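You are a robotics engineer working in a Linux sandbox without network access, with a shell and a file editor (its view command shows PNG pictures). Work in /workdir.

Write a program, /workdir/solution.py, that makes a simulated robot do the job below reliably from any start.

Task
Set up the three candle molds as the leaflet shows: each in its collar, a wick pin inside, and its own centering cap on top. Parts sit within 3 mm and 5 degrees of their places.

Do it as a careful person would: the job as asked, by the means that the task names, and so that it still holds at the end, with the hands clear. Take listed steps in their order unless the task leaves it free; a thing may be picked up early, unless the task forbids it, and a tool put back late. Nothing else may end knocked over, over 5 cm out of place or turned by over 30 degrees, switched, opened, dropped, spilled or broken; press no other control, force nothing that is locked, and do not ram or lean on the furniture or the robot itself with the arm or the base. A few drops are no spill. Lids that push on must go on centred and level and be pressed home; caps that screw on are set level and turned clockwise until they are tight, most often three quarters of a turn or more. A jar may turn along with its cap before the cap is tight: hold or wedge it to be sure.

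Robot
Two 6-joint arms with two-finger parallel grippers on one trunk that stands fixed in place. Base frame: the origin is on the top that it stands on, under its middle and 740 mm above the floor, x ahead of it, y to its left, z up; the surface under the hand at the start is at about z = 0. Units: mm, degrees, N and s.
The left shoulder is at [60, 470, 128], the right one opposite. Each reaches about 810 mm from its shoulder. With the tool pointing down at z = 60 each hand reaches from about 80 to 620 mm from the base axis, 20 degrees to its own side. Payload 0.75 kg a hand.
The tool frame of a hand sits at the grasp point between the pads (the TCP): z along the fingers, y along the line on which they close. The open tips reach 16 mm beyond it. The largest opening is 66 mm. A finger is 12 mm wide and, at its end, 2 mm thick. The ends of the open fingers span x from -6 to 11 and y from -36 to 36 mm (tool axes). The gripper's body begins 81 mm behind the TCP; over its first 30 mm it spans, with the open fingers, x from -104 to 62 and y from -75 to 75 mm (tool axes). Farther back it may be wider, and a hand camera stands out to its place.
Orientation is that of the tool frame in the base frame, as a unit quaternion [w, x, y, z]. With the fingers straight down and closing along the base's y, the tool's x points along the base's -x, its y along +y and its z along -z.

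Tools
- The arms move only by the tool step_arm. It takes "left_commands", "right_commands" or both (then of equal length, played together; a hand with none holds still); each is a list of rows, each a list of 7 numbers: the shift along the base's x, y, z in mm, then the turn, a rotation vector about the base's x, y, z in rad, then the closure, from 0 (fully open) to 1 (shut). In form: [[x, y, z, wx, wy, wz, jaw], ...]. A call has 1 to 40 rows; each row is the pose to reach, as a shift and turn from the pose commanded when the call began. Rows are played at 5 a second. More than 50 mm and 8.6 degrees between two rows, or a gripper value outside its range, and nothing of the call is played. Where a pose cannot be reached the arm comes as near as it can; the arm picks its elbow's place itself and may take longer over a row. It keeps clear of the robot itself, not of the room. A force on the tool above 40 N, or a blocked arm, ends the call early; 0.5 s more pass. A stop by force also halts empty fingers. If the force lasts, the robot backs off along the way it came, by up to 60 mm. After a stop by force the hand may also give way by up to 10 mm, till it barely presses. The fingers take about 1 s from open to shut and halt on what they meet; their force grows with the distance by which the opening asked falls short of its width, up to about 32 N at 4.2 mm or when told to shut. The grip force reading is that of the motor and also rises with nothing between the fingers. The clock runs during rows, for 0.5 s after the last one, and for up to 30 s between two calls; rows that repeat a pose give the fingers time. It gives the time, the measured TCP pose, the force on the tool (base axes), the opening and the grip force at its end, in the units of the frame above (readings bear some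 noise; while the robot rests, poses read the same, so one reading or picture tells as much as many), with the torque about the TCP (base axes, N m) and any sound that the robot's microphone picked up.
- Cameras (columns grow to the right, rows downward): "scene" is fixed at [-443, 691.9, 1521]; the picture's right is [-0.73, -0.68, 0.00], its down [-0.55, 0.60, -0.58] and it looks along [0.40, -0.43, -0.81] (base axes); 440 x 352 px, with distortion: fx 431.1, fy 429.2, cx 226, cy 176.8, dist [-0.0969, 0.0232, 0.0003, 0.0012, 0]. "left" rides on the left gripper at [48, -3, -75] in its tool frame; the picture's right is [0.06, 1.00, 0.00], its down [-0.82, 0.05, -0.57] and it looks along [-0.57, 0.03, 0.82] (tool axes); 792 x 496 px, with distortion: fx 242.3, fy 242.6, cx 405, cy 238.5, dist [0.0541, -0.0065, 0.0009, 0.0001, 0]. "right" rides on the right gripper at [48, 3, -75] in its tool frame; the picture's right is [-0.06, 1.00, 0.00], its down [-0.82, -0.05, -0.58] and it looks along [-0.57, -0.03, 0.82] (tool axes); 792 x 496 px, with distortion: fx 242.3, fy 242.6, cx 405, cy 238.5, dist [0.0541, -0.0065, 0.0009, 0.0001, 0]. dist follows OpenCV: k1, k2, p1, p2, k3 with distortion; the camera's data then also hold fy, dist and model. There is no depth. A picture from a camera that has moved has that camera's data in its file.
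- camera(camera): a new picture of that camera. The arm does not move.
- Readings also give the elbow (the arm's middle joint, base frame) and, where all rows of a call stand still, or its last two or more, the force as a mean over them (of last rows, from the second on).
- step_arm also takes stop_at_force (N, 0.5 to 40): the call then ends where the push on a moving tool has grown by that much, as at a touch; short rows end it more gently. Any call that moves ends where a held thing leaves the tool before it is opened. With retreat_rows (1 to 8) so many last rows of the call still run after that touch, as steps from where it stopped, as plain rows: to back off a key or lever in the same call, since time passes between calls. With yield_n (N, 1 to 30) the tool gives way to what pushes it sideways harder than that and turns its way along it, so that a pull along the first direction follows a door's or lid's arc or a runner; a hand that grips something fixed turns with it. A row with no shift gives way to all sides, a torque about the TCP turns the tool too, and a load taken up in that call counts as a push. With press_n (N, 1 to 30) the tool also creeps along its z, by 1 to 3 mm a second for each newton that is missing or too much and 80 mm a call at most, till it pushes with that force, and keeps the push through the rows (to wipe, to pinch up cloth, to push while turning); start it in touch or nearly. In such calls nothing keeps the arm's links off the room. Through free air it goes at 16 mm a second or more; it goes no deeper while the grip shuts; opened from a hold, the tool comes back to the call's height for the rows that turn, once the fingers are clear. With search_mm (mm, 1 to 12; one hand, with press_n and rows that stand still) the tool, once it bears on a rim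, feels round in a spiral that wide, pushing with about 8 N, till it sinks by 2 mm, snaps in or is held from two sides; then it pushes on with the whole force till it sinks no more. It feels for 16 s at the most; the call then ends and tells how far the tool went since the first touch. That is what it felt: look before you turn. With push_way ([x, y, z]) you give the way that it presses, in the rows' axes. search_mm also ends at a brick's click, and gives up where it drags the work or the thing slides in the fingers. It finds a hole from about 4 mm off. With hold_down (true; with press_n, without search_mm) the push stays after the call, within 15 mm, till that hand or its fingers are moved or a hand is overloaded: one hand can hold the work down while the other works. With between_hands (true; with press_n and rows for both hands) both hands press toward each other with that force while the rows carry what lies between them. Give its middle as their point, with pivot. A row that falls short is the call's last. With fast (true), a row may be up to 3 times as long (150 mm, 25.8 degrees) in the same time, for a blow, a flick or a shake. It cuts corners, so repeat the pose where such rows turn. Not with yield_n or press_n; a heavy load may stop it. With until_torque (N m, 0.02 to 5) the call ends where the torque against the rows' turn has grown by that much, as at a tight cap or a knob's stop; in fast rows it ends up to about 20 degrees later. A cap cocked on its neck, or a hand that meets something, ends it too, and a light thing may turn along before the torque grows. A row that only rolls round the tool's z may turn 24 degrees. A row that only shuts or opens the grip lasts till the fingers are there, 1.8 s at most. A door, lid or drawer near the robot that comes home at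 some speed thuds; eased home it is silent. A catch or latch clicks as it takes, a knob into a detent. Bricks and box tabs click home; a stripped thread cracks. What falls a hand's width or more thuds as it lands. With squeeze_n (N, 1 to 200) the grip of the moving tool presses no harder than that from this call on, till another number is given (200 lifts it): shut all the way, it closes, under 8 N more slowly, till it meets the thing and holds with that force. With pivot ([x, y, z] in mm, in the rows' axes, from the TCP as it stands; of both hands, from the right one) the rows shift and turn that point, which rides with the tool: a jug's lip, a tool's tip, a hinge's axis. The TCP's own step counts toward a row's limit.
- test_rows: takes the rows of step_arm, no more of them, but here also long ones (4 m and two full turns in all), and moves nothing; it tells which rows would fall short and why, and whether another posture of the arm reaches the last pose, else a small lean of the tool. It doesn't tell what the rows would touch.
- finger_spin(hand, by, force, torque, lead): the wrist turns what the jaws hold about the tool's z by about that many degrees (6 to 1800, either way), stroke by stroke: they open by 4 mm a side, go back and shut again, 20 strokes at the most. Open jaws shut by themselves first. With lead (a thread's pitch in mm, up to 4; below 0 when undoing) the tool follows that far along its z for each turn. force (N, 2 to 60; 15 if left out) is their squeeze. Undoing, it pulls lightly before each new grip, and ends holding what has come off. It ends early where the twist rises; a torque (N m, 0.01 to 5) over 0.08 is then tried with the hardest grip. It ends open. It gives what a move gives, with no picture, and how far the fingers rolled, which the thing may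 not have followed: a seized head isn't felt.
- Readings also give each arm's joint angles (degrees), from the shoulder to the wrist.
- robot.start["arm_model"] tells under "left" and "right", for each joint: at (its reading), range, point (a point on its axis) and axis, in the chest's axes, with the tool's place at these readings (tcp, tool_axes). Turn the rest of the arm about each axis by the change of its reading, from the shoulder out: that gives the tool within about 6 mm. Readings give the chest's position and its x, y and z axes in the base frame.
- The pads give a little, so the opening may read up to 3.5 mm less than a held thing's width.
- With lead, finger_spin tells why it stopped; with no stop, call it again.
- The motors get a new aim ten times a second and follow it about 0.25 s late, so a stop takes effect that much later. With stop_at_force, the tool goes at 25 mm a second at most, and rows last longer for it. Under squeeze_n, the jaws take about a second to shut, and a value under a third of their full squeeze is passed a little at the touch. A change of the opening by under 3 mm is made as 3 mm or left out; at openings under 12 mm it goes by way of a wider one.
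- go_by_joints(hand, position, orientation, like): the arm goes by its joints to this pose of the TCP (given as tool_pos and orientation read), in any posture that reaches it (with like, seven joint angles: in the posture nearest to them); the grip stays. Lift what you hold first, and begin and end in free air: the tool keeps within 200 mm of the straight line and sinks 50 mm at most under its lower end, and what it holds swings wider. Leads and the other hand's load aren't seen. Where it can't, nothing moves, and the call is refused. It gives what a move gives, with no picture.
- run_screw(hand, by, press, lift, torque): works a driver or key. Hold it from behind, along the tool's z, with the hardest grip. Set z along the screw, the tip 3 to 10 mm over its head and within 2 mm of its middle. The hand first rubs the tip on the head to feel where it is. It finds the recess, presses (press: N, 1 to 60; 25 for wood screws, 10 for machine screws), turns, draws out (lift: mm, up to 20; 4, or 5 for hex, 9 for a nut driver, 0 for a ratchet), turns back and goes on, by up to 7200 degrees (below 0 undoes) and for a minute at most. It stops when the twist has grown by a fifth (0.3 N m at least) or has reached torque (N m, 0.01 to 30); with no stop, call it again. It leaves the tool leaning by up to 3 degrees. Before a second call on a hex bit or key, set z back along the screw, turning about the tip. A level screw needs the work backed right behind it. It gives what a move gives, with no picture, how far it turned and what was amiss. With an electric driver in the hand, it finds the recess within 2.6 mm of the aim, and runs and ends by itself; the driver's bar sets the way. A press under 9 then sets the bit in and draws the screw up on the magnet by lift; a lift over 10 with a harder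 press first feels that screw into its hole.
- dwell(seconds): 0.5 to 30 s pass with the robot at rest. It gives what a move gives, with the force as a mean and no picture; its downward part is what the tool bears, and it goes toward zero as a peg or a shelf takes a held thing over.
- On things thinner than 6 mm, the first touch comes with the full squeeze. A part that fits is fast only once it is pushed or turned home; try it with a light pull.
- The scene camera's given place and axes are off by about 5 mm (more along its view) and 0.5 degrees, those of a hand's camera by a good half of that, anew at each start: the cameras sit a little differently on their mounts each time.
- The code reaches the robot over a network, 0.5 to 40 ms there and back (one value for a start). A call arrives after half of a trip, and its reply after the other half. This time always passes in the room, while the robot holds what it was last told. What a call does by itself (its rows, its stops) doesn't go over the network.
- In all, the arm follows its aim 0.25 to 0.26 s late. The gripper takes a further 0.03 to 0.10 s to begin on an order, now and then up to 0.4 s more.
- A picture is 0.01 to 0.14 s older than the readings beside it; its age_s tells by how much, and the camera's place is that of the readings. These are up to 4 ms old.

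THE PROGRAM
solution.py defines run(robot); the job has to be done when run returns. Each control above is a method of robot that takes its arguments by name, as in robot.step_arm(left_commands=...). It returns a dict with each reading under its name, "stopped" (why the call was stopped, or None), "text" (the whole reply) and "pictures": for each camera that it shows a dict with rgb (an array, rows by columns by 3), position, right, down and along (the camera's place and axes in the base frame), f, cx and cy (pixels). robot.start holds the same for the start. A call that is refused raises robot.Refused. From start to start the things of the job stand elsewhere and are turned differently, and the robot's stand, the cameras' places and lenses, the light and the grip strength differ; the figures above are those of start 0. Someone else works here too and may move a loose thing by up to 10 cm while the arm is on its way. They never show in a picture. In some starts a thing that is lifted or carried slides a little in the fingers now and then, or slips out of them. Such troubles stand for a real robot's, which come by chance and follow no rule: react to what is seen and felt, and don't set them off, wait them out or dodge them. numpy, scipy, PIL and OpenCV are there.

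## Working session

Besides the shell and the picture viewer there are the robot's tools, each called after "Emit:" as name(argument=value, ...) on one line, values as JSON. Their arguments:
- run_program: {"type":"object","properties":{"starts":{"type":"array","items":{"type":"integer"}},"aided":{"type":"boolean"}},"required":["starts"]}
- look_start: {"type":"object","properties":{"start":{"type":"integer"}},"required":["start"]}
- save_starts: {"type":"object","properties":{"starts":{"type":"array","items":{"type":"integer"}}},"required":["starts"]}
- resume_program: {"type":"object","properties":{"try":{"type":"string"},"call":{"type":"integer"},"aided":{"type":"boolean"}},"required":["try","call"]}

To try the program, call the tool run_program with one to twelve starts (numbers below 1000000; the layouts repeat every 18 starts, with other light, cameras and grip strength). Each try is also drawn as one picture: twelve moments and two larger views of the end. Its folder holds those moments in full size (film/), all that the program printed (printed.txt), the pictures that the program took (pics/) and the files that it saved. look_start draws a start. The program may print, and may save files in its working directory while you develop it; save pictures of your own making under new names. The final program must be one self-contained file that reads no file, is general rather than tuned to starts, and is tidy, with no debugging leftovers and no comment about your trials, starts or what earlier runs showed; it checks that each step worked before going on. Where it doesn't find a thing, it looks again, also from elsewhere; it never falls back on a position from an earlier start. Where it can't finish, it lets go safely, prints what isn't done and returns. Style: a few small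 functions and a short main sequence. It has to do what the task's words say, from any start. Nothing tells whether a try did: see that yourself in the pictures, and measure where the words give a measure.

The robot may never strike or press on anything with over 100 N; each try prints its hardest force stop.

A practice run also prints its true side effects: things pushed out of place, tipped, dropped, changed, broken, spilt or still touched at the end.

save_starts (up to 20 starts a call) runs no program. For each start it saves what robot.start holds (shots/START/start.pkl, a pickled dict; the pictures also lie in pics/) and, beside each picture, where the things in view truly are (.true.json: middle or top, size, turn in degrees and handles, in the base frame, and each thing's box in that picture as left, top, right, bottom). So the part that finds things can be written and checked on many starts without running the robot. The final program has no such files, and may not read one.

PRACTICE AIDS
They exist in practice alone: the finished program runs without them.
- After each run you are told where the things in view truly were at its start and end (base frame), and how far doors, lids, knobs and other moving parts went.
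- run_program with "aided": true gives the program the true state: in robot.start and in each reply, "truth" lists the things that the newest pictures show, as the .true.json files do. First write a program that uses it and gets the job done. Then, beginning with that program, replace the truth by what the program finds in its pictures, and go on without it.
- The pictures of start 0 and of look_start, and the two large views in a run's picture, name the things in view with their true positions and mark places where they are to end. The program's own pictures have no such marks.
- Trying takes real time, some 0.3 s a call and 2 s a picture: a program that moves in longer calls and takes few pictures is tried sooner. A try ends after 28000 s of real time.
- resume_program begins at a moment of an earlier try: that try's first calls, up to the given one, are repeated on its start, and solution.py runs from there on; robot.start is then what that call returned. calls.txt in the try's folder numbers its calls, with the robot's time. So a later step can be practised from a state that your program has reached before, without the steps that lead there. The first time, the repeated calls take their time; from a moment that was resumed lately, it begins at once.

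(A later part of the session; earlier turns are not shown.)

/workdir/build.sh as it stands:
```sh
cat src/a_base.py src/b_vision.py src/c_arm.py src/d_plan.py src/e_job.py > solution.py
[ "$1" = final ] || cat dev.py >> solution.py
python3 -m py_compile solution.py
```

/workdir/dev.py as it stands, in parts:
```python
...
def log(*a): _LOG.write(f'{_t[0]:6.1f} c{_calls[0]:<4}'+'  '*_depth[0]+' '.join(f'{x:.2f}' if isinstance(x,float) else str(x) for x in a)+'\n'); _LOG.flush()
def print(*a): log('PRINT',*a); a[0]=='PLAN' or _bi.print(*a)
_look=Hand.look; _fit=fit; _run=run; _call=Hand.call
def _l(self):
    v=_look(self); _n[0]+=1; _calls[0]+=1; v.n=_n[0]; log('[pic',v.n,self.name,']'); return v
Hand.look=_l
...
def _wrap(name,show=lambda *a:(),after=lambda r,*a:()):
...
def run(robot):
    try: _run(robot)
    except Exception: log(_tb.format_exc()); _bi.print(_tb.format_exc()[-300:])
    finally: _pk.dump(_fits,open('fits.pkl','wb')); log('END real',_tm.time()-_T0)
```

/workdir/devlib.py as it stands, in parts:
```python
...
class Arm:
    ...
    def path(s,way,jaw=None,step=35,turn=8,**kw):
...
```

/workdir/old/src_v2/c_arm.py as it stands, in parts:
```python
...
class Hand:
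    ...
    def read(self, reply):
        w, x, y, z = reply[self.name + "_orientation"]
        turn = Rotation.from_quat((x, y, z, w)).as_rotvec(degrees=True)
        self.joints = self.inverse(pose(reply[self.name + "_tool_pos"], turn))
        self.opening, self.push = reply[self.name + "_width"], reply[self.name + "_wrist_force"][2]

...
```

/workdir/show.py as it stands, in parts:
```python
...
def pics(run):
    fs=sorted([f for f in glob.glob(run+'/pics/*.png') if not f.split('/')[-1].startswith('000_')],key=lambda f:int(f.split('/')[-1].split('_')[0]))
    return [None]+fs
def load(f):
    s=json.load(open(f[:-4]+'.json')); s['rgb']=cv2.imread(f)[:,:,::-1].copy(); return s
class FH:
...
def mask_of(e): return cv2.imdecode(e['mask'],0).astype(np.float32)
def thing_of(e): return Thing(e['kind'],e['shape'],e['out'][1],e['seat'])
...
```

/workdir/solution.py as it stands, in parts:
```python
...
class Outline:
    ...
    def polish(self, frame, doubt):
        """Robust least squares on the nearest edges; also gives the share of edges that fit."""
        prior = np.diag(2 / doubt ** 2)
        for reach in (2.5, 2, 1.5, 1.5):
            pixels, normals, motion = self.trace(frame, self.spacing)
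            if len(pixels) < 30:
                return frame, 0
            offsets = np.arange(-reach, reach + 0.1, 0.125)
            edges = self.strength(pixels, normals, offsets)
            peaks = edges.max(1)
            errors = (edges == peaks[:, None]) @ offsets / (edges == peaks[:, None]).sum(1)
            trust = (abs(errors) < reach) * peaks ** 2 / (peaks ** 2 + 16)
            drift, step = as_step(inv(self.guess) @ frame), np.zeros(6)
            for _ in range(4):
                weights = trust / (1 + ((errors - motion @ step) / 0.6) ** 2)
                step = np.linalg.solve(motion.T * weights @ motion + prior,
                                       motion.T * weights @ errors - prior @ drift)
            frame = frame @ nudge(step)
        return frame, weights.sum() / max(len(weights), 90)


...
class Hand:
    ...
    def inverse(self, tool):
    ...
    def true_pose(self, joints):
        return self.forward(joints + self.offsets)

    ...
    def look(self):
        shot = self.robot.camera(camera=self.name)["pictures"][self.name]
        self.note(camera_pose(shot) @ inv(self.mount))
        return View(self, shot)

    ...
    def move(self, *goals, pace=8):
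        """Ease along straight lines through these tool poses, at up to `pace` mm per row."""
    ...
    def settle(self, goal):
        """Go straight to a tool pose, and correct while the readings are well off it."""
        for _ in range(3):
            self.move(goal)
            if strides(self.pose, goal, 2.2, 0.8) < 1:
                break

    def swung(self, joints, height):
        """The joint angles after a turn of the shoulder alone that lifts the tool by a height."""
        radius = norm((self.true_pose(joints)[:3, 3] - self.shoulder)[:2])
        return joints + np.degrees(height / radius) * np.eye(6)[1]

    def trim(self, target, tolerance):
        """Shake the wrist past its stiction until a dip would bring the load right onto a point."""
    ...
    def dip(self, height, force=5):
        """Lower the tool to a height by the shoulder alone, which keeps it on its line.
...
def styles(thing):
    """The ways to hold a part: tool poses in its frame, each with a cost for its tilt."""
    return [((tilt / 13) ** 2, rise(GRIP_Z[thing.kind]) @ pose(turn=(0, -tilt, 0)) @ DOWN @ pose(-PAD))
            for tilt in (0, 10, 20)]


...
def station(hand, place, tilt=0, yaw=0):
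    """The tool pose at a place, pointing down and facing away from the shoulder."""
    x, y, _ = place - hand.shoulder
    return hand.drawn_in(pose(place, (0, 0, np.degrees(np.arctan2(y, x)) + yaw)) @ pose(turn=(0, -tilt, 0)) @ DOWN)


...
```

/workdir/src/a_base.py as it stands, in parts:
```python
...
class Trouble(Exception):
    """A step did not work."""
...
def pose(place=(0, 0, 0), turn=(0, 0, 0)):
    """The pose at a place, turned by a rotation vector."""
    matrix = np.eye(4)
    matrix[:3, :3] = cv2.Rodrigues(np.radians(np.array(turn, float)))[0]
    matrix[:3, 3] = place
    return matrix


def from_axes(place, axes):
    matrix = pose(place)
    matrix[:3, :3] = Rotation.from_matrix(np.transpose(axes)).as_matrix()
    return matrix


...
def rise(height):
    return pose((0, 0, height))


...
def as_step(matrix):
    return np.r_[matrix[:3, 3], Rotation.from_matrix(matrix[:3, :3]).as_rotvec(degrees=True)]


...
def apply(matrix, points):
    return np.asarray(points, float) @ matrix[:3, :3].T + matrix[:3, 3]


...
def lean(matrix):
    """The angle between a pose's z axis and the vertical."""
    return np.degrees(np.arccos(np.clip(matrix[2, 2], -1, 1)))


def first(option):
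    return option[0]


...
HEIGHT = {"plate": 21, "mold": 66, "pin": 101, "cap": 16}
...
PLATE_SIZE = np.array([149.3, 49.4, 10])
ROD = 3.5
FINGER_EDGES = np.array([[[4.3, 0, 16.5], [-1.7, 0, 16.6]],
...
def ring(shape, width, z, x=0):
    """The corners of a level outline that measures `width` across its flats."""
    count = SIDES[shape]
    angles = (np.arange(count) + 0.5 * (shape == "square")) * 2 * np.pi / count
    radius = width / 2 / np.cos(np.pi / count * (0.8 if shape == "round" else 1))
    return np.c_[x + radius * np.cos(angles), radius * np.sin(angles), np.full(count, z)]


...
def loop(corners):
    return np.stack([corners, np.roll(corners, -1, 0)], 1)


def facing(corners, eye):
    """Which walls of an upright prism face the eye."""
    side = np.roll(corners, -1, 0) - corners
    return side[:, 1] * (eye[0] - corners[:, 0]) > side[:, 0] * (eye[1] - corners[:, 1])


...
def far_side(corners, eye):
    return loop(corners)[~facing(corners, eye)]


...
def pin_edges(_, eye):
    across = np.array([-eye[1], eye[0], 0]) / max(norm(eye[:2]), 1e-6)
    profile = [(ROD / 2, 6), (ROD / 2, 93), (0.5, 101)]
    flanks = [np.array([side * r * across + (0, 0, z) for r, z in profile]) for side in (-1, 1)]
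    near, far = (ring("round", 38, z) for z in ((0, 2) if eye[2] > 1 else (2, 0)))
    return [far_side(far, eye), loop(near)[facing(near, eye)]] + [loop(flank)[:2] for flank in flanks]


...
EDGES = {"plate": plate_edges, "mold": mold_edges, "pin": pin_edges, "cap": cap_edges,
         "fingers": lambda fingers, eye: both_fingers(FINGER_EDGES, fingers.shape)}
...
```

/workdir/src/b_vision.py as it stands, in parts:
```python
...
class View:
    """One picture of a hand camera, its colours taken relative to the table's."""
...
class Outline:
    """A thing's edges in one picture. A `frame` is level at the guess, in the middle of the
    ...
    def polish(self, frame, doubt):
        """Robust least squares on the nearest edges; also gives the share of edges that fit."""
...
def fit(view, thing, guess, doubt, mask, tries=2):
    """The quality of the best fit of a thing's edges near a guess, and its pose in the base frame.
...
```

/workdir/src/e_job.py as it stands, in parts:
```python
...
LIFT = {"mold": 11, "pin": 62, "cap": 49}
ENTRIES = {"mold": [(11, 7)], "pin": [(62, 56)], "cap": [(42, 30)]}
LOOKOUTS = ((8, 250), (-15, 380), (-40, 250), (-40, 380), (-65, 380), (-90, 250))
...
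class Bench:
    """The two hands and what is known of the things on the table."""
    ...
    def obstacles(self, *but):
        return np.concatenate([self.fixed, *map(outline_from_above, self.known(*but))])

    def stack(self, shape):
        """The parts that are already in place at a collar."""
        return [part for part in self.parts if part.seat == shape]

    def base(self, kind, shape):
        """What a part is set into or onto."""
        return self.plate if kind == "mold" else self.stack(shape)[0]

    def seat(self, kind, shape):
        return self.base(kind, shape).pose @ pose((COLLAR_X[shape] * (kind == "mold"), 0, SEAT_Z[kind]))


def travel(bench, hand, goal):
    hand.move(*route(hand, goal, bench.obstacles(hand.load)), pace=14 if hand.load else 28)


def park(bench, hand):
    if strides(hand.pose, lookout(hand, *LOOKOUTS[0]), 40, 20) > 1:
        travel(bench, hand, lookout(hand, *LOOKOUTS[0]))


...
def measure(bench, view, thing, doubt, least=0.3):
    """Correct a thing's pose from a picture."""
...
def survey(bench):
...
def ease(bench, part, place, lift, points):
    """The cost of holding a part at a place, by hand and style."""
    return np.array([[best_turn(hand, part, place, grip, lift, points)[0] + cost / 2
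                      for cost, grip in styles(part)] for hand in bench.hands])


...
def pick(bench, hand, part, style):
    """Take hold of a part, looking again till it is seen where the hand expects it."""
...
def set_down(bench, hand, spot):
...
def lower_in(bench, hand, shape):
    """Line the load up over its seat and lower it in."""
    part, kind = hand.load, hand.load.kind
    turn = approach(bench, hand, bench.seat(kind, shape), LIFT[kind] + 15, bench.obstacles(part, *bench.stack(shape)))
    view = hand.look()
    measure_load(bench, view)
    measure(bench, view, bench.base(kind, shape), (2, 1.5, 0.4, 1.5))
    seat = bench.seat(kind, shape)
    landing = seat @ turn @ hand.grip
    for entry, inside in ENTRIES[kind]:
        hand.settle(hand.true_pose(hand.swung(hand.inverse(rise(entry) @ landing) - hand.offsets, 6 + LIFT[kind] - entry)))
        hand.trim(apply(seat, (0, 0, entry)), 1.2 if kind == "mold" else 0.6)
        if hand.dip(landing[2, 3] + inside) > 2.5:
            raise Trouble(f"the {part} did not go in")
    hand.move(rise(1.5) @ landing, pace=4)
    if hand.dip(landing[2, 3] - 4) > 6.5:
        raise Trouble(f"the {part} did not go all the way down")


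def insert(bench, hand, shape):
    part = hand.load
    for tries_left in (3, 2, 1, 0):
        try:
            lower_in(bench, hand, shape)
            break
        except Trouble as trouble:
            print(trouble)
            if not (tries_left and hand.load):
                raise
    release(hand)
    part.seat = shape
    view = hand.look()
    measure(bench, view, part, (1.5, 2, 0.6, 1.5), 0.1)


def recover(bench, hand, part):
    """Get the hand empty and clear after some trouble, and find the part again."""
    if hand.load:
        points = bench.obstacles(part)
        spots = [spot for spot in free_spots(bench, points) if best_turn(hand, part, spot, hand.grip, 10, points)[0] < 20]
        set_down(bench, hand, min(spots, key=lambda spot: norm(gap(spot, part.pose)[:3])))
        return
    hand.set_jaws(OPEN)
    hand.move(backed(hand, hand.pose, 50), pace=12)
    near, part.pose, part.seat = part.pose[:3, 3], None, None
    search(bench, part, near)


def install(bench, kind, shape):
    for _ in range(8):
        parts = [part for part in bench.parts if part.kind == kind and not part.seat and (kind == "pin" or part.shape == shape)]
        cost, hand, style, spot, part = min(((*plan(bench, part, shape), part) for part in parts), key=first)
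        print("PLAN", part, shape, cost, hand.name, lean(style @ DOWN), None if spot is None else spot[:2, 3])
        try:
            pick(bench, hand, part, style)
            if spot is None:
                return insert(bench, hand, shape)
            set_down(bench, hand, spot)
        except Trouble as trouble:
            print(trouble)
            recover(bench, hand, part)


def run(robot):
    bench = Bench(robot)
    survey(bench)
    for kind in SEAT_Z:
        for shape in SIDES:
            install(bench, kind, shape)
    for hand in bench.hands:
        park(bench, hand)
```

View /workdir/tmp/b.png

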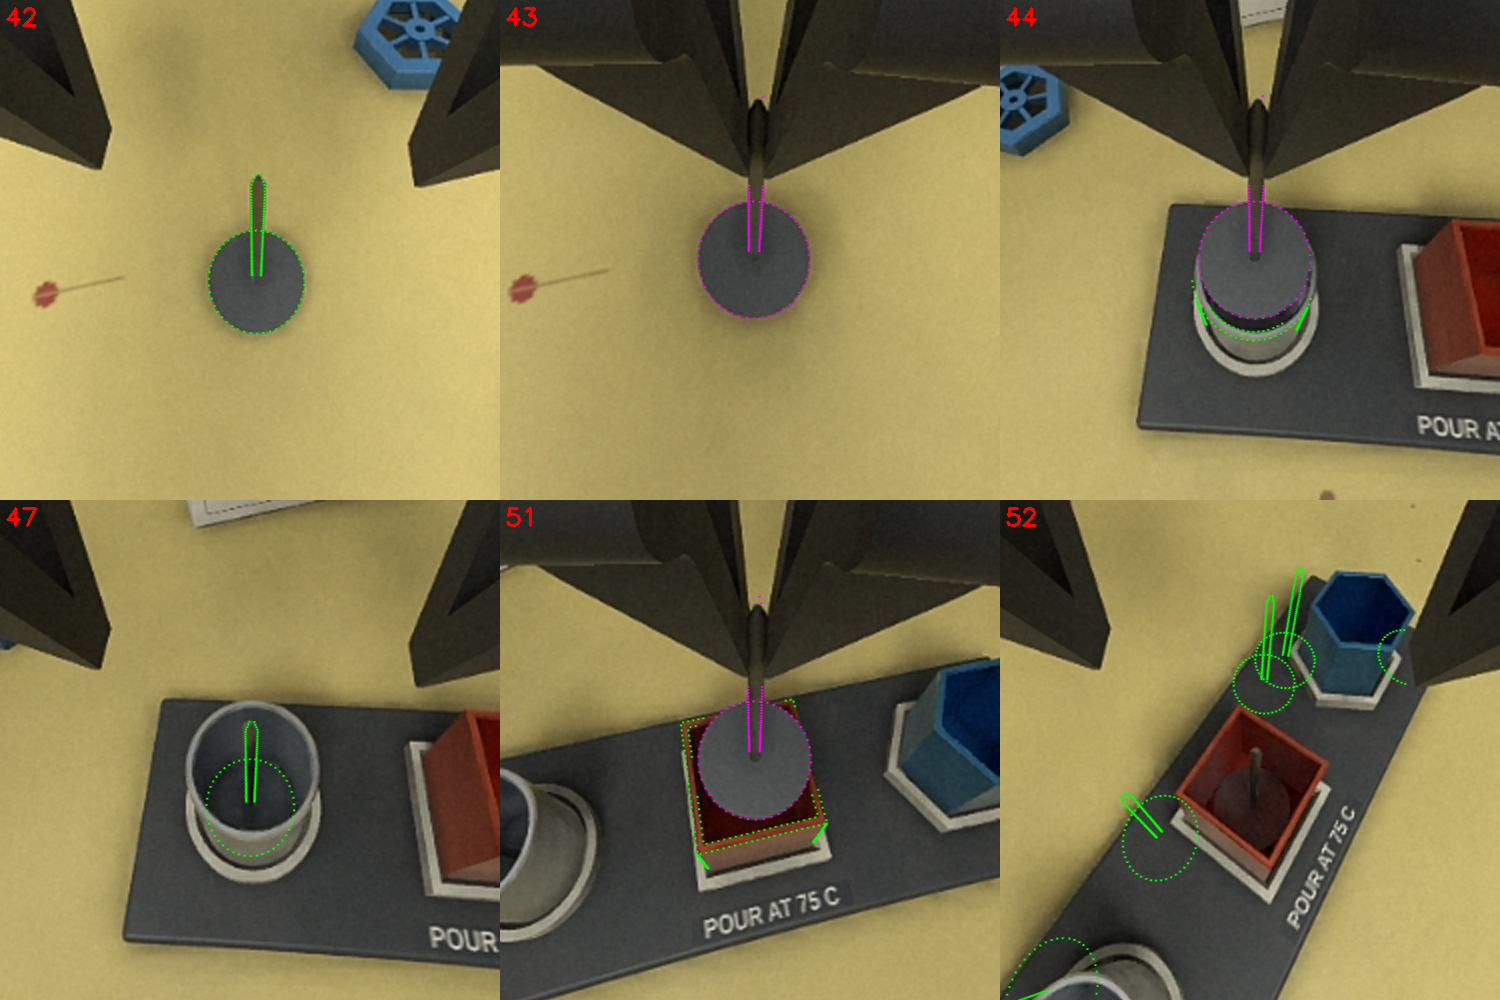

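View /workdir/tmp/a.png

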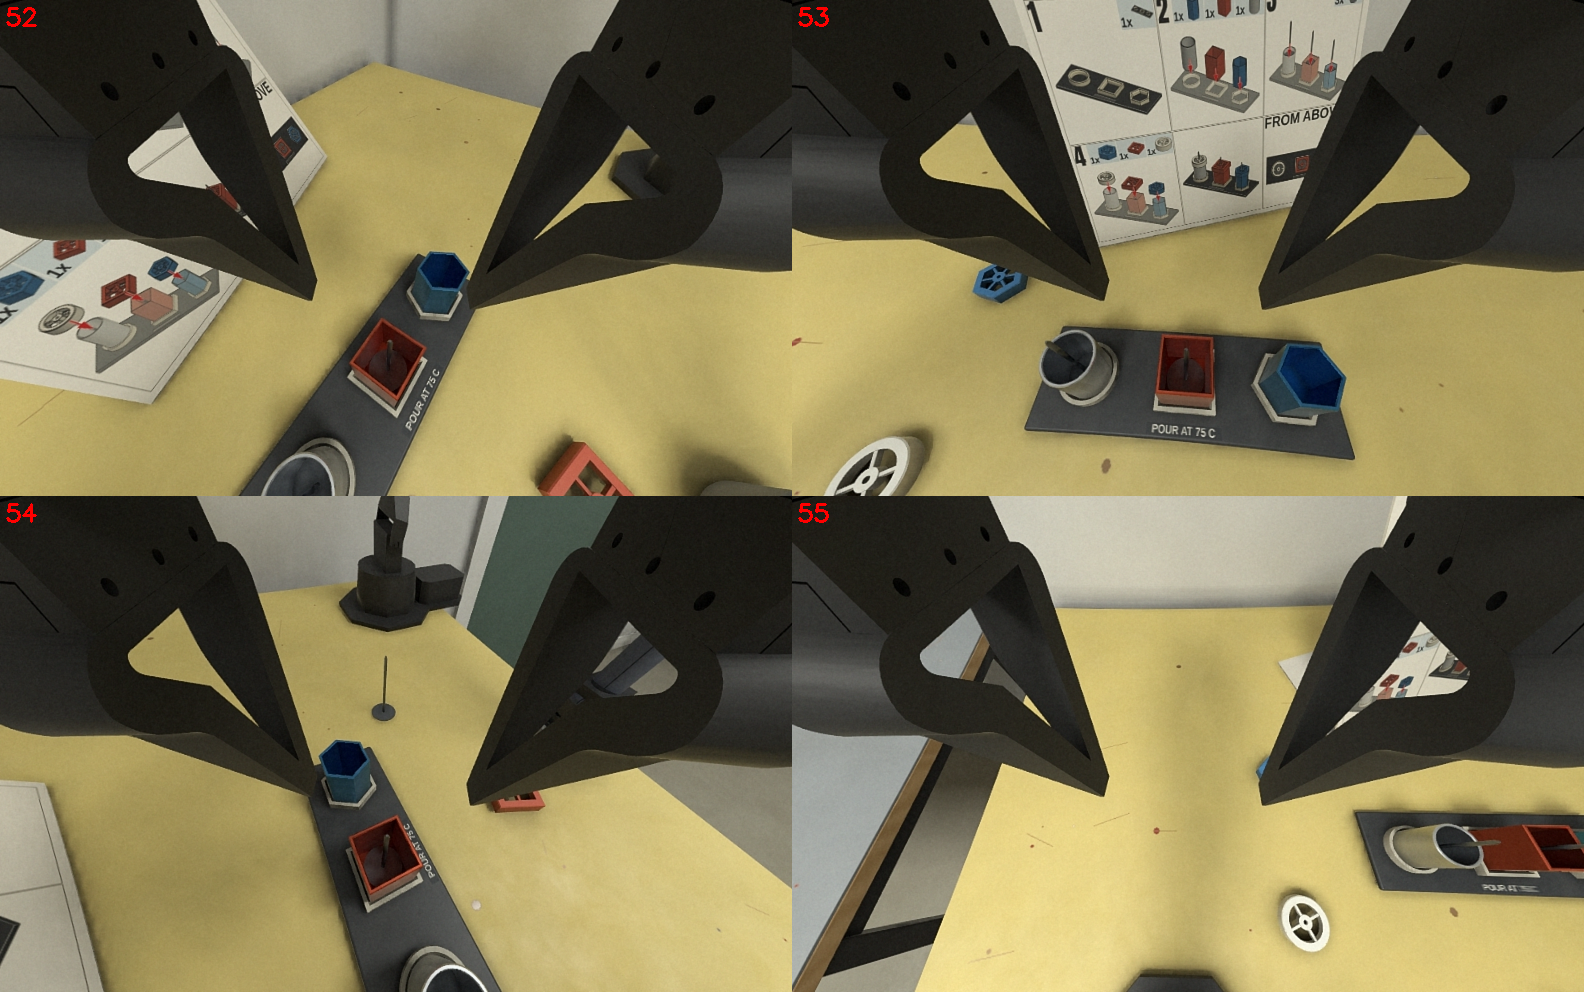

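```bash
cd /workdir
cat > tmp/pinz.py <<'E'
import sys; sys.path.insert(0,'.')
from show import *
import show
items=[]
for run in ('runs/018_start2','runs/018_start1'):
    F=pickle.load(open(run+'/fits.pkl','rb')); P=pics(run)
    es=[e for e in F if e['kind']=='pin' and e['ctx']=='pick' and not e['held'] and e['out'][0]>.35]
    es=es[:4]+es[8::7]
    for e in es: items.append((View(FH(e),load(P[e['n']])),e))
    for k in ('mold','cap'):
        print(k,[round(e['out'][1][2,3],1) for e in F if e['kind']==k and e['ctx']=='pick' and not e['held'] and e['out'][0]>.35])
def make(D,T,R,H,taper,r0):
    def pe(_,eye):
        across = np.array([-eye[1], eye[0], 0]) / max(norm(eye[:2]), 1e-6)
        profile = [(R / 2, 6), (R / 2, H-taper), (r0, H)]
        flanks = [np.array([side * r * across + (0, 0, z) for r, z in profile]) for side in (-1, 1)]
        near, far = (ring("round", D, z) for z in ((0, T) if eye[2] > 1 else (T, 0)))
        return [far_side(far, eye), loop(near)[facing(near, eye)]] + [loop(flank)[:2] for flank in flanks]
    return pe
for par in [(38,2,3.5,101,8,.5),(38,3,3.5,101,8,.5),(38.6,2,3.5,101,8,.5),(39.2,2,3.5,101,8,.5),(38,2,4,101,8,.5),(38.6,2,4,101,8,.5),(38.6,2,4,101,5,.5),(38.6,2,3.2,101,8,.5)]:
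    EDGES['pin']=make(*par); out=[]
    for v,e in items:
        g=e['out'][1]
        for _ in range(2): q,g=fit(v,thing_of(e),g,(2,4,.8,3),mask_of(e),2)
        out.append((q,g[2,3],lean(g)))
    out=np.array(out); print(par,'q %.3f'%out[:,0].mean(),'z',out[:,1].round(1),'lean',out[:,2].mean().round(2))
E
python3 tmp/pinz.py
```

```text
mold [np.float64(-2.7), np.float64(-2.9), np.float64(-1.9), np.float64(-2.0), np.float64(-1.9), np.float64(-1.9), np.float64(-2.5), np.float64(-2.7)]
cap []
mold [np.float64(-2.9), np.float64(-3.2), np.float64(-3.0), np.float64(-3.3), np.float64(-2.1), np.float64(-2.2)]
cap [np.float64(-1.2), np.float64(-1.4), np.float64(-1.3), np.float64(-1.4)]
(38, 2, 3.5, 101, 8, 0.5) q 0.672 z [3.9 3.5 4.9 4.3 3.3 3.5 4.3 3.9 4.1 3.1 5.9 5.4 5.4] lean 0.48
(38, 3, 3.5, 101, 8, 0.5) q 0.670 z [2.6 2.3 3.8 3.1 2.1 2.3 2.8 2.8 3.1 1.8 4.8 4.4 4.2] lean 0.66
(38.6, 2, 3.5, 101, 8, 0.5) q 0.665 z [0.7 0.7 1.7 1.5 0.2 0.6 0.8 0.9 0.9 0.2 3.  2.8 2.3] lean 0.74
(39.2, 2, 3.5, 101, 8, 0.5) q 0.655 z [-2.6 -2.2 -1.6 -1.4 -3.1 -2.2 -2.6 -2.  -2.4 -2.5 -0.2  0.1 -0.6] lean 0.97
(38, 2, 4, 101, 8, 0.5) q 0.637 z [3.3 2.9 4.4 3.6 2.5 2.9 3.4 3.1 3.5 2.4 4.7 4.  4.3] lean 0.46
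(38.6, 2, 4, 101, 8, 0.5) q 0.655 z [ 0.2  0.1  1.2  0.8 -0.7  0.1  0.1  0.3  0.3 -0.4  1.6  1.6  1.2] lean 0.72
(38.6, 2, 4, 101, 5, 0.5) q 0.651 z [-0.  -0.2  0.9  0.5 -1.  -0.1 -0.2  0.  -0.  -0.7  1.4  1.2  0.9] lean 0.33
(38.6, 2, 3.2, 101, 8, 0.5) q 0.616 z [0.8 0.8 1.9 1.7 0.5 0.9 0.9 1.1 1.1 0.4 3.2 3.2 2.7] lean 0.76
```

```bash
cd /workdir; python3 - <<'E'
s=open('tmp/pinz.py').read()
s=s[:s.index('for par in')]+'''
from scipy.optimize import minimize
def ev(par):
    EDGES['pin']=make(*par); out=[]
    for v,e in items:
        g=e.get('g',e['out'][1])
        o=Outline(v,thing_of(e),g,mask_of(e)); f=o.guess
        for _ in range(3): f,q=o.polish(f,np.array([4,4,10,2,2,3.]))
        g=v.pose@f@o.local; e['g']=g
        out.append((q,g[2,3],lean(g)))
    out=np.array(out); print(par,'q %.3f'%out[:,0].mean(),'z %.1f'%out[:10,1].mean(),'lean',out[:,2].mean().round(2))
for par in [(38.4,2,3.7,101,8,.5),(38.8,2,3.7,101,8,.5),(38.8,2,3.7,101,6,.5),(38.8,2,3.7,101,4,.5),(38.8,2,3.7,101,6,.8),(38.8,2,3.7,101,8,.8),(38.8,2,3.7,101,8,1.),(38.8,2,3.9,101,8,.8),(38.8,2,3.5,101,8,.8),(38.8,1.2,3.7,101,8,.8),(38.8,3,3.7,101,8,.8),(38.5,3,3.7,101,8,.8)]: ev(par)
'''
open('tmp/pinz2.py','w').write(s)
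E
python3 tmp/pinz2.py | tail -12
python3 - <<'E'
import cv2,glob,numpy as np
fs=sorted([f for f in glob.glob('/workdir/runs/018_start2/pics/*.png') if not f.split('/')[-1].startswith('000_')],key=lambda f:int(f.split('/')[-1].split('_')[0]))
a=cv2.imread(fs[41])[::-1,::-1]; b=cv2.imread(fs[42])[::-1,::-1]; c=cv2.imread(fs[46])[::-1,::-1]
g=lambda im:(255*(im/255.)**0.6).astype(np.uint8)
cv2.imwrite('/workdir/tmp/a.png',np.hstack([cv2.resize(g(x[250:400,350:430]),None,fx=5,fy=5,interpolation=cv2.INTER_CUBIC) for x in(a,b,c)]))
E
```

```text
(38.4, 2, 3.7, 101, 8, 0.5) q 0.679 z 1.6 lean 0.68
(38.8, 2, 3.7, 101, 8, 0.5) q 0.678 z -0.5 lean 0.92
(38.8, 2, 3.7, 101, 6, 0.5) q 0.685 z -0.8 lean 0.62
(38.8, 2, 3.7, 101, 4, 0.5) q 0.688 z -1.0 lean 0.32
(38.8, 2, 3.7, 101, 6, 0.8) q 0.685 z -0.8 lean 0.47
(38.8, 2, 3.7, 101, 8, 0.8) q 0.677 z -0.7 lean 0.83
(38.8, 2, 3.7, 101, 8, 1.0) q 0.676 z -0.7 lean 0.81
(38.8, 2, 3.9, 101, 8, 0.8) q 0.668 z -1.0 lean 0.89
(38.8, 2, 3.5, 101, 8, 0.8) q 0.660 z -0.6 lean 0.89
(38.8, 1.2, 3.7, 101, 8, 0.8) q 0.677 z 0.2 lean 0.74
(38.8, 3, 3.7, 101, 8, 0.8) q 0.673 z -1.9 lean 1.07
(38.5, 3, 3.7, 101, 8, 0.8) q 0.673 z -0.4 lean 0.98
```

View /workdir/tmp/a.png

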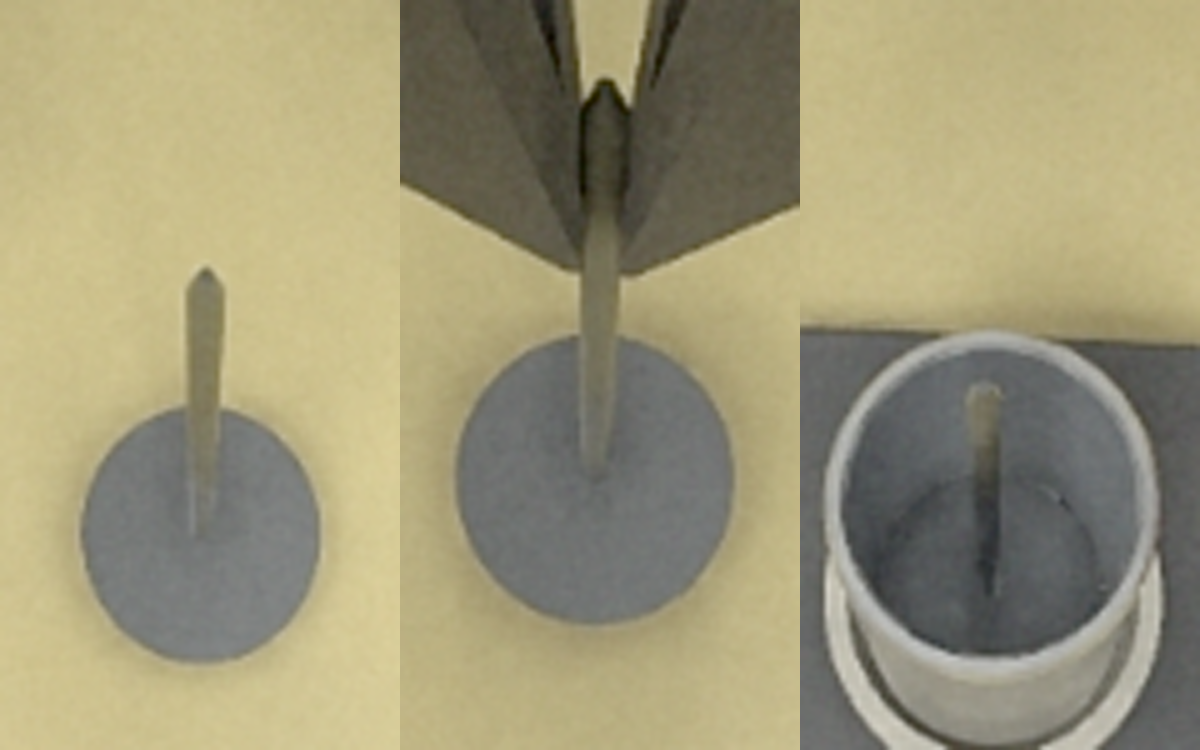

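```bash
cd /workdir; sed -n 2394,2462p runs/018_start1/log.txt | cut -c1-140 | grep -v " trim$"
```

```text
2169.8 c1549PICK left round cap [305.6 188.8  -0.5]
2180.2 c1552  [pic 212 left ]
2180.2 c1552  fit round cap   q 0.62 [-0.1  0.4 -0.6 -0.1 -0.2  0. ]
2181.6 c1554  [pic 213 left ]
2181.6 c1554  fit round cap   q 0.61 [ 0.3  0.2 -0.2 -0.2 -0.1  0.1]
2182.7 c1555  settled [ 0.3  1.2 -0.3  0.2  0.2 -0.2]
2183.8 c1556  settled [-0.5  0.3  0.3 -0.2 -0.3  0.4]
2187.1 c1559  [pic 214 left ]
2187.1 c1559  fit round cap held  q 0.55 [-0.7  1.1  1.   0.2  0.4 -0. ]
2187.1 c1559  -> width 54.20 (11s)
2187.1 c1559INSERT left round cap round
2187.1 c1559  LOWER_IN
2192.5 c1561    [pic 215 left ]
2192.5 c1561    fit round cap held  q 0.49 [ 0.2 -0.   0.2  0.1 -0.6  0.1]
2192.5 c1561    fit round mold  round q 0.69 [-0.2  0.5 -0.7 -0.   0.2 -0.4]
2193.9 c1562    settled [ 0.4  0.5 -0.8  0.2  0.   0.2]
2193.9 c1562    dip
2194.6 c1563    . [ 0.2 -0.1 11.9 -2.2  0.6 -0. ] F 2.70 w 54.20
2195.3 c1564    . [-0.1  0.2  8.4 -1.8  0.9 -0. ] F 0.20 w 54.20
2196.1 c1565    . [-0.2  0.4  7.1 -1.6  0.9 -0. ] F 1.40 w 54.20
2196.8 c1566    . [ 0.   0.4  4.7 -1.4  1.1  0. ] F 1.20 w 54.20
2197.6 c1567    . [-0.2  0.5  0.9 -0.8  1.3  0. ] F 1.80 w 54.20
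2198.3 c1568    . [-0.3  0.8 -2.5 -0.6  1.6  0. ] F 1.50 w 54.20
2199.0 c1569    . [-0.3  1.  -4.8 -0.3  1.6 -0. ] F 1.10 w 54.20
2199.8 c1570    . [-0.7  1.3 -8.1  0.   1.7 -0. ] F 1.90 w 54.20
2200.5 c1571    . [ -0.8   1.6 -11.    0.3   1.9  -0. ] F 1.70 w 54.20
2201.2 c1572    . [ -0.8   1.7 -14.3   0.8   2.1  -0. ] F 1.00 w 54.20
2201.2 c1572    dip -> -2.40 F 1.00
2203.6 c1573    . [  0.6  -0.  -37.3  -0.8   1.1  -0.5] F 16.60 w 54.20
2203.6 c1573    dip
2204.3 c1574    . [  0.5  -0.  -37.3  -0.8   1.   -0.5] F 19.20 w 54.20
2204.3 c1574    dip -> 8.67 F 19.20
2204.3 c1574    TROUBLE the round cap did not go all the way down
2204.3 c1574  PRINT the round cap did not go all the way down
2204.3 c1574  LOWER_IN
2206.4 c1576    [pic 216 left ]
2206.4 c1576    fit round cap held  q 0.49 [ 0.1  0.2 -0.   1.  -0.4 -0.1]
2206.4 c1576    fit round mold  round q 0.68 [-0.1  0.1 -0.4  0.   0.2 -0.1]
2207.6 c1577    settled [ 0.4 -0.4  0.5 -0.3 -0.1  0.4]
2209.9 c1578    . [ 0.4 -0.6 13.5 -2.2  0.3 -0.2] F -0.40 w 54.20
2209.9 c1578    dip
2210.7 c1579    . [ 0.7 -0.4 10.6 -1.8  0.4 -0.4] F 0.40 w 54.20
2211.5 c1580    . [ 1.1 -0.6  9.5 -1.8  0.4 -0.3] F 1.30 w 54.20
2212.2 c1581    . [ 0.8 -0.2  6.4 -1.5  0.6 -0.2] F 1.10 w 54.20
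2213.0 c1582    . [ 0.9 -0.   3.3 -1.1  0.7 -0.2] F 1.40 w 54.20
2213.7 c1583    . [ 0.5  0.2 -2.  -0.5  1.1 -0.2] F 0.70 w 54.20
2214.4 c1584    . [ 0.4  0.8 -5.6 -0.1  1.3 -0.2] F 0.50 w 54.20
2215.2 c1585    . [ 0.4  0.6 -6.9  0.1  1.3 -0.2] F 0.30 w 54.20
2215.9 c1586    . [ 0.5  0.6 -9.7  0.4  1.4 -0.2] F -0.40 w 54.20
2216.7 c1587    . [  0.5   0.6 -10.6   0.4   1.6  -0.2] F 1.50 w 54.20
2217.4 c1588    . [  0.1   0.7 -13.7   0.8   1.7  -0.3] F 1.30 w 54.20
2217.4 c1588    dip -> -1.76 F 1.30
2219.8 c1589    . [  0.9  -0.4 -36.6  -0.5   1.   -0.3] F 17.10 w 54.20
2219.8 c1589    dip
2220.5 c1590    . [  0.6  -0.5 -36.6  -0.8   1.1  -0.2] F 18.90 w 54.20
2220.5 c1590    dip -> 9.36 F 18.90
2220.5 c1590    TROUBLE the round cap did not go all the way down
2220.5 c1590  PRINT the round cap did not go all the way down
2220.5 c1590  LOWER_IN
2222.6 c1592    [pic 217 left ]
2222.6 c1592    fit round cap held  q 0.48 [ 0.   0.2  0.   1.1 -0.1 -0.2]
2222.6 c1592    fit round mold  round q 0.65 [-0.  -0.  -0.2  0.1  0.1 -0.1]
2224.7 c1594    settled [ 0.   0.1  1.9 -0.  -0.1 -0.2]
2227.0 c1595    . [ 0.8 -0.9 15.5 -2.2  0.3 -0.2] F 0.10 w 54.20
2229.4 c1596    . [ 0.9 -0.7 15.6 -2.2  0.3 -0.2] F -0.90 w 54.20
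2231.7 c1597    . [ 0.1 -1.  15.7 -2.2  0.4 -0.1] F 1.20 w 54.20
```

```bash
cd /workdir; cp -r src old/src_v3; python3 - <<'E'
import re
a=open('src/a_base.py').read()
a=a.replace("(ROD / 2, 93), (0.5, 101)]","(ROD / 2, 97), (0.5, 101)]").replace('near, far = (ring("round", 38, z)','near, far = (ring("round", 38.8, z)').replace("ROD = 3.5","ROD = 3.6")
open('src/a_base.py','w').write(a)
e=open('src/e_job.py').read()
e=e.replace('''    for entry, inside in ENTRIES[kind]:
        hand.settle(hand.true_pose(hand.swung(hand.inverse(rise(entry) @ landing) - hand.offsets, 6 + LIFT[kind] - entry)))
        hand.trim(apply(seat, (0, 0, entry)), 1.2 if kind == "mold" else 0.6)
        if hand.dip(landing[2, 3] + inside) > 2.5:
            raise Trouble(f"the {part} did not go in")
    hand.move(rise(1.5) @ landing, pace=4)
    if hand.dip(landing[2, 3] - 4) > 6.5:
        raise Trouble(f"the {part} did not go all the way down")
''','''    entry, inside = ENTRIES[kind]
    target = apply(seat, (0, 0, entry))
    if kind == "cap":
        target[:2] = apply(bench.stack(shape)[1].pose, (0, 0, HEIGHT["pin"]))[:2]
    over = pose(target - seat[:3, 3]) @ landing
    hand.settle(hand.true_pose(hand.swung(hand.inverse(over) - hand.offsets, 7)))
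    hand.trim(target, 1.2 if kind == "mold" else 0.6)
    if hand.dip(landing[2, 3] + inside) > 2.5:
        raise Trouble(f"the {part} did not go in")
    if kind != "mold":
        hand.settle(rise(5 if kind == "pin" else 14) @ landing)
    if kind == "cap":
        hand.trim(apply(seat, (0, 0, 8)), 1)
    if hand.dip(landing[2, 3] - 4) > {"mold": 7, "pin": 12, "cap": 10.5}[kind]:
        raise Trouble(f"the {part} did not go all the way down")
''').replace('ENTRIES = {"mold": [(11, 7)], "pin": [(62, 56)], "cap": [(42, 30)]}','ENTRIES = {"mold": (11, 7), "pin": (62, 56), "cap": (42, 32)}')
e=e.replace('''    measure(bench, view, bench.base(kind, shape), (2, 1.5, 0.4, 1.5))
''','''    bench.follow_base(shape, lambda: measure(bench, view, bench.base(kind, shape), (2, 1.5, 0.4, 1.5))) if kind == "cap" else measure(bench, view, bench.base(kind, shape), (2, 1.5, 0.4, 1.5))
''').replace('''    def seat(self, kind, shape):''','''    def follow_base(self, shape, f):
        mold, pin = self.stack(shape)[:2]
        rel = inv(mold.pose) @ pin.pose
        f()
        pin.pose = mold.pose @ rel

    def seat(self, kind, shape):''')
e=e.replace('''    measure(bench, view, part, (1.5, 2, 0.6, 1.5), 0.1)
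''','''    if part.kind == "pin":
        measure(bench, view, bench.base("pin", shape), (1.5, 1.5, 0.4, 1.5), 0.1)
    measure(bench, view, part, (1.5, 2, 0.6, 1.5), 0.1)
    print("SEATED", part, as_step(inv(bench.seat(part.kind, shape)) @ part.pose), part.pose[2, 3])
''')
e=e.replace('''    for _ in range(8):
        parts =''','''    for _ in range(4):
        parts =''').replace('''            recover(bench, hand, part)
''','''            recover(bench, hand, part)
    raise Trouble("gave up")
''')
open('src/e_job.py','w').write(e)
d=open('dev.py').read()
d=d.replace("def print(*a): log('PRINT',*a); a[0]=='PLAN' or _bi.print(*a)","def print(*a): log('PRINT',*a)\n_K=int(_os.getcwd().split('start')[-1]) if 'start' in _os.getcwd() else -1")
d=d.replace("""    v=_look(self); _n[0]+=1;""","""    v=_look(self); _n[0]+=1; _fits.append(dict(n=-_n[0],ctx='truth',truth=_last[0]));""")
d=d.replace("""def run(robot):
    try: _run(robot)""","""_last=[None]
def truth(odd=True):
    return '; '.join(f"{x['name']} {x['centre']} t{x['tilt']} y{x['yaw']}" for x in (_last[0] or []) if not odd or (x['name'] not in('leaflet','pouring plate') and (x['tilt']>2 or x['foot_top_z'][0] not in(0,10,14))))
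_wrap('search',lambda *a:(),lambda *a:(truth(),))
def run(robot):
    _cam=robot.camera
    class R:
        def __getattr__(s,k): return getattr(robot,k)
        def camera(s,**k):
            r=_cam(**k); _last[0]=r.get('truth'); return r
    try: globals().get('experiment',_run)(R())""").replace("_bi.print(_tb.format_exc()[-300:])","_bi.print(_tb.format_exc()[-100:])")
open('dev.py','w').write(d)
E
cat > tmp/exp_under.py <<'E'

def _under(robot):
    bench=Bench(robot); survey(bench)
    for part in bench.parts[6:]:
        pts=bench.obstacles(part); c=ease(bench,part,part.pose,35,pts)[:,0]
        if c.min()>50: continue
        hand=bench.hands[c.argmin()]; other=bench.hands[1-c.argmin()]; spot=part.pose
        pick(bench,hand,part,styles(part)[0][1])
        s=hand.side
        T=from_axes((230,s*20,270),[(0,0,1),np.cross((0,-s,0),(0,0,1)),(0,-s,0)])
        travel(bench,hand,station(hand,np.array([230,s*150,260.])))
        hand.move(pose((0,s*60,0))@T,T,pace=15)
        cap=hand.load.pose[:3,3]
        for dz,dist,tilt in((0,75,0),(-30,60,-25)):
            U=pose(cap)@pose(turn=(s*tilt,0,0))@from_axes((0,-s*dist,0),[(0,0,1),np.cross((0,s,0),(0,0,1)),(0,s,0)])
            if dz==0: travel(bench,other,station(other,np.array([230,-s*200,280.])))
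            other.move(U,pace=15); other.look()
        other.move(pose((0,-s*80,0))@other.pose,station(other,np.array([230,-s*250,280.])),pace=15); park(bench,other)
        hand.move(station(hand,np.array([230,s*150,260.])),pace=15)
        set_down(bench,hand,spot)
if _K==3: experiment=_under
E
sh build.sh; cat tmp/exp_under.py >> solution.py
```

```text
(no output)
```

Emit:
run_program(starts=[1,3], aided=true)

```text
start 1: the program ran to its end; ended at 588 s after 398 calls; force stops 0; side effects: none; picture: runs/019_start1/film.png
truly, at the start (base frame, mm): pouring plate middle [240.0, -35.0, 11.0], turned -99.0 degrees; round mold middle [433.0, -184.0, 33.0], turned -48.0 degrees; wick pin middle [410.0, -3.0, 51.0], turned -151.0 degrees; round centering cap middle [301.0, 190.0, 8.0], turned -90.0 degrees; square mold middle [286.0, -274.0, 33.0], turned -5.0 degrees; wick pin middle [113.0, 351.0, 51.0], turned -124.0 degrees; square centering cap middle [190.0, 214.0, 8.0], turned -108.0 degrees; hexagon mold middle [397.0, -91.0, 33.0], turned 144.0 degrees; wick pin middle [119.0, 85.0, 51.0], turned 92.0 degrees; hexagon centering cap middle [424.0, 162.0, 8.0], turned -9.0 degrees; leaflet middle [620.0, -107.0, 133.0], turned -100.0 degrees
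truly, at the end (base frame, mm): pouring plate middle [240.0, -35.0, 11.0], turned -99.0 degrees; round mold middle [255.0, 64.0, 43.0], turned -70.0 degrees; wick pin middle [240.0, -36.0, 65.0], turned -144.0 degrees; round centering cap middle [255.0, 64.0, 77.0], turned -144.0 degrees; square mold middle [239.0, -35.0, 43.0], turned 81.0 degrees; wick pin middle [224.0, -133.0, 65.0], turned -134.0 degrees; square centering cap middle [240.0, -36.0, 77.0], turned 171.0 degrees; hexagon mold middle [224.0, -134.0, 43.0], turned 141.0 degrees; wick pin middle [255.0, 63.0, 65.0], turned 65.0 degrees; hexagon centering cap middle [224.0, -134.0, 77.0], turned 21.0 degrees

start 3: the program ran to its end; ended at 168 s after 75 calls; force stops 0; side effects: none; picture: runs/019_start3/film.png
truly, at the start (base frame, mm): pouring plate middle [304.0, 71.0, 11.0], turned 84.0 degrees; round mold middle [294.0, -428.0, 33.0], turned 129.0 degrees; wick pin middle [140.0, 208.0, 51.0], turned 88.0 degrees; round centering cap middle [466.0, 268.0, 8.0], turned 67.0 degrees; square mold middle [441.0, -41.0, 33.0], turned 126.0 degrees; wick pin middle [433.0, 63.0, 51.0], turned -43.0 degrees; square centering cap middle [239.0, 487.0, 8.0], turned 99.0 degrees; hexagon mold middle [234.0, -341.0, 33.0], turned 58.0 degrees; wick pin middle [175.0, 24.0, 51.0], turned -6.0 degrees; hexagon centering cap middle [110.0, 311.0, 8.0], turned -20.0 degrees
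truly, at the end (base frame, mm): pouring plate middle [304.0, 71.0, 11.0], turned 84.0 degrees; round mold middle [294.0, -428.0, 33.0], turned 129.0 degrees; round centering cap middle [465.0, 268.0, 8.0], turned 67.0 degrees; square mold middle [441.0, -41.0, 33.0], turned 126.0 degrees; wick pin middle [433.0, 63.0, 51.0], turned -43.0 degrees; square centering cap middle [259.0, 430.0, 8.0], turned 100.0 degrees; hexagon mold middle [234.0, -341.0, 33.0], turned 58.0 degrees; wick pin middle [175.0, 24.0, 51.0], turned -6.0 degrees; hexagon centering cap middle [110.0, 311.0, 8.0], turned -20.0 degrees
he {thing} is not where it should be")
<run_path>.Trouble: the square cap is not where it should be
```

```bash
cd /workdir; grep -E "pic|PICK|TROUBLE|fit" runs/019_start3/log.txt | tail -22 | cut -c1-130; grep -E "SEATED|TROUBLE|dip ->|END" runs/019_start1/log.txt | cut -c1-130
```

```text
  61.9 c40  [pic 17 left ]
  65.1 c42  [pic 18 left ]
  65.1 c42  PICK left round cap [465.  271.5  -0.2]
  86.6 c44    [pic 19 left ]
  86.6 c44    fit round cap   q 0.64 [ 0.7  0.8 -1.9  0.   0.2  0.4]
  88.0 c46    [pic 20 left ]
  88.0 c46    fit round cap   q 0.61 [ 0.1  0.   0.3 -0.1  0.1  0. ]
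  93.3 c51    [pic 21 left ]
  93.3 c51    fit round cap held  q 0.54 [-0.3  1.   0.2  0.2  0.3  0.1]
 123.9 c57  [pic 22 right ]
 125.7 c59  [pic 23 right ]
 155.5 c65    [pic 24 left ]
 155.5 c65    fit round cap held  q 0.54 [-0.  -0.  -0.  -0.   0.1 -0.1]
 163.3 c73    [pic 25 left ]
 163.3 c73    fit round cap   q 0.64 [-0.5  0.2  0.4 -0.  -0.3 -0.1]
 163.3 c73  PICK left square cap [234.6 487.4  -0.5]
 168.4 c75    [pic 26 left ]
 168.4 c75    fit square cap   q 0.04 [-0.5 -2.4 -0.3  0.   0.1  3. ]
 168.4 c75    fit square cap   q 0.08 [ 9.2 -9.2  1.  -0.5  0.9  1. ]
 168.4 c75    TROUBLE the square cap is not where it should be
    pick(bench,hand,part,styles(part)[0][1])
  File "solution.py", line 982, in pick
 119.3 c63      dip -> 0.49 F 1.40
 122.3 c67      dip -> 3.49 F 7.90
 127.2 c71    PRINT SEATED round mold [ 0.4 -0.5  0.3 -0.7 -0.1 74.8] 9.62
 155.1 c91      dip -> 0.50 F 0.90
 158.8 c96      dip -> 4.49 F 11.40
 164.1 c100   PRINT SEATED square mold [  0.1  -0.1   0.5  -0.   -0.2 -89.6] 9.05
 194.3 c124     dip -> 0.74 F 1.20
 196.5 c127     dip -> 4.79 F 6.50
 201.3 c131   PRINT SEATED hexagon mold [  0.2  -0.2  -0.2  -0.4  -0.1 120. ] 8.13
 239.5 c154     dip -> 0.35 F 2.20
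 246.3 c161     dip -> 4.96 F 10.30
 251.9 c165   PRINT SEATED pin [-0.2  0.6  2.7  0.7  0.1 -0.3] 14.81
 293.0 c190     dip -> -1.40 F -0.10
 297.6 c194     dip -> 4.28 F 6.60
 303.2 c198   PRINT SEATED pin [  -0.5    0.2    1.3   -0.5    0.5 -164.4] 14.77
 332.1 c214   dip -> 7.83 F 7.90
 378.1 c240     dip -> 0.22 F -0.30
 382.6 c244     dip -> 6.91 F 12.60
 388.3 c248   PRINT SEATED pin [ -0.3   0.7   2.5   0.2   0.1 -29.5] 14.08
 416.0 c266     dip -> -0.05 F 2.00
 425.6 c276     dip -> 12.48 F 9.70
 425.6 c276     TROUBLE the round cap did not go all the way down
 438.3 c289     dip -> -0.40 F 0.80
 446.2 c297     dip -> 9.48 F 9.30
 450.8 c301   PRINT SEATED round cap [ -0.6   0.7   5.5   0.7   0.3 -29.6] 68.72
 481.5 c323     dip -> -0.33 F -0.60
 495.4 c337     dip -> 7.37 F 5.60
 500.1 c341   PRINT SEATED square cap [ -0.2  -0.8   3.3  -0.7   0.4 179.2] 68.62
 524.3 c356   dip -> 7.22 F 11.00
 570.5 c384     dip -> -1.51 F 0.20
 577.8 c393     dip -> 8.83 F 7.90
 582.4 c397   PRINT SEATED hexagon cap [-0.  -0.6  4.8 -0.   0.5 60. ] 68.26
 587.6 c398 END real 487.08
```

```bash
cd /workdir; python3 - <<'E'
import cv2,glob,numpy as np
fs=sorted([f for f in glob.glob('/workdir/runs/019_start3/pics/*.png') if not f.split('/')[-1].startswith('000_')],key=lambda f:int(f.split('/')[-1].split('_')[0]))
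g=lambda im:(255*(im/255.)**0.8).astype(np.uint8)
cv2.imwrite('/workdir/tmp/a.png',np.hstack([cv2.resize(g(cv2.imread(fs[i])[110:330,300:510]),None,fx=3.6,fy=3.6,interpolation=cv2.INTER_CUBIC) for i in(21,22)]))
E
```

```text
(no output)
```

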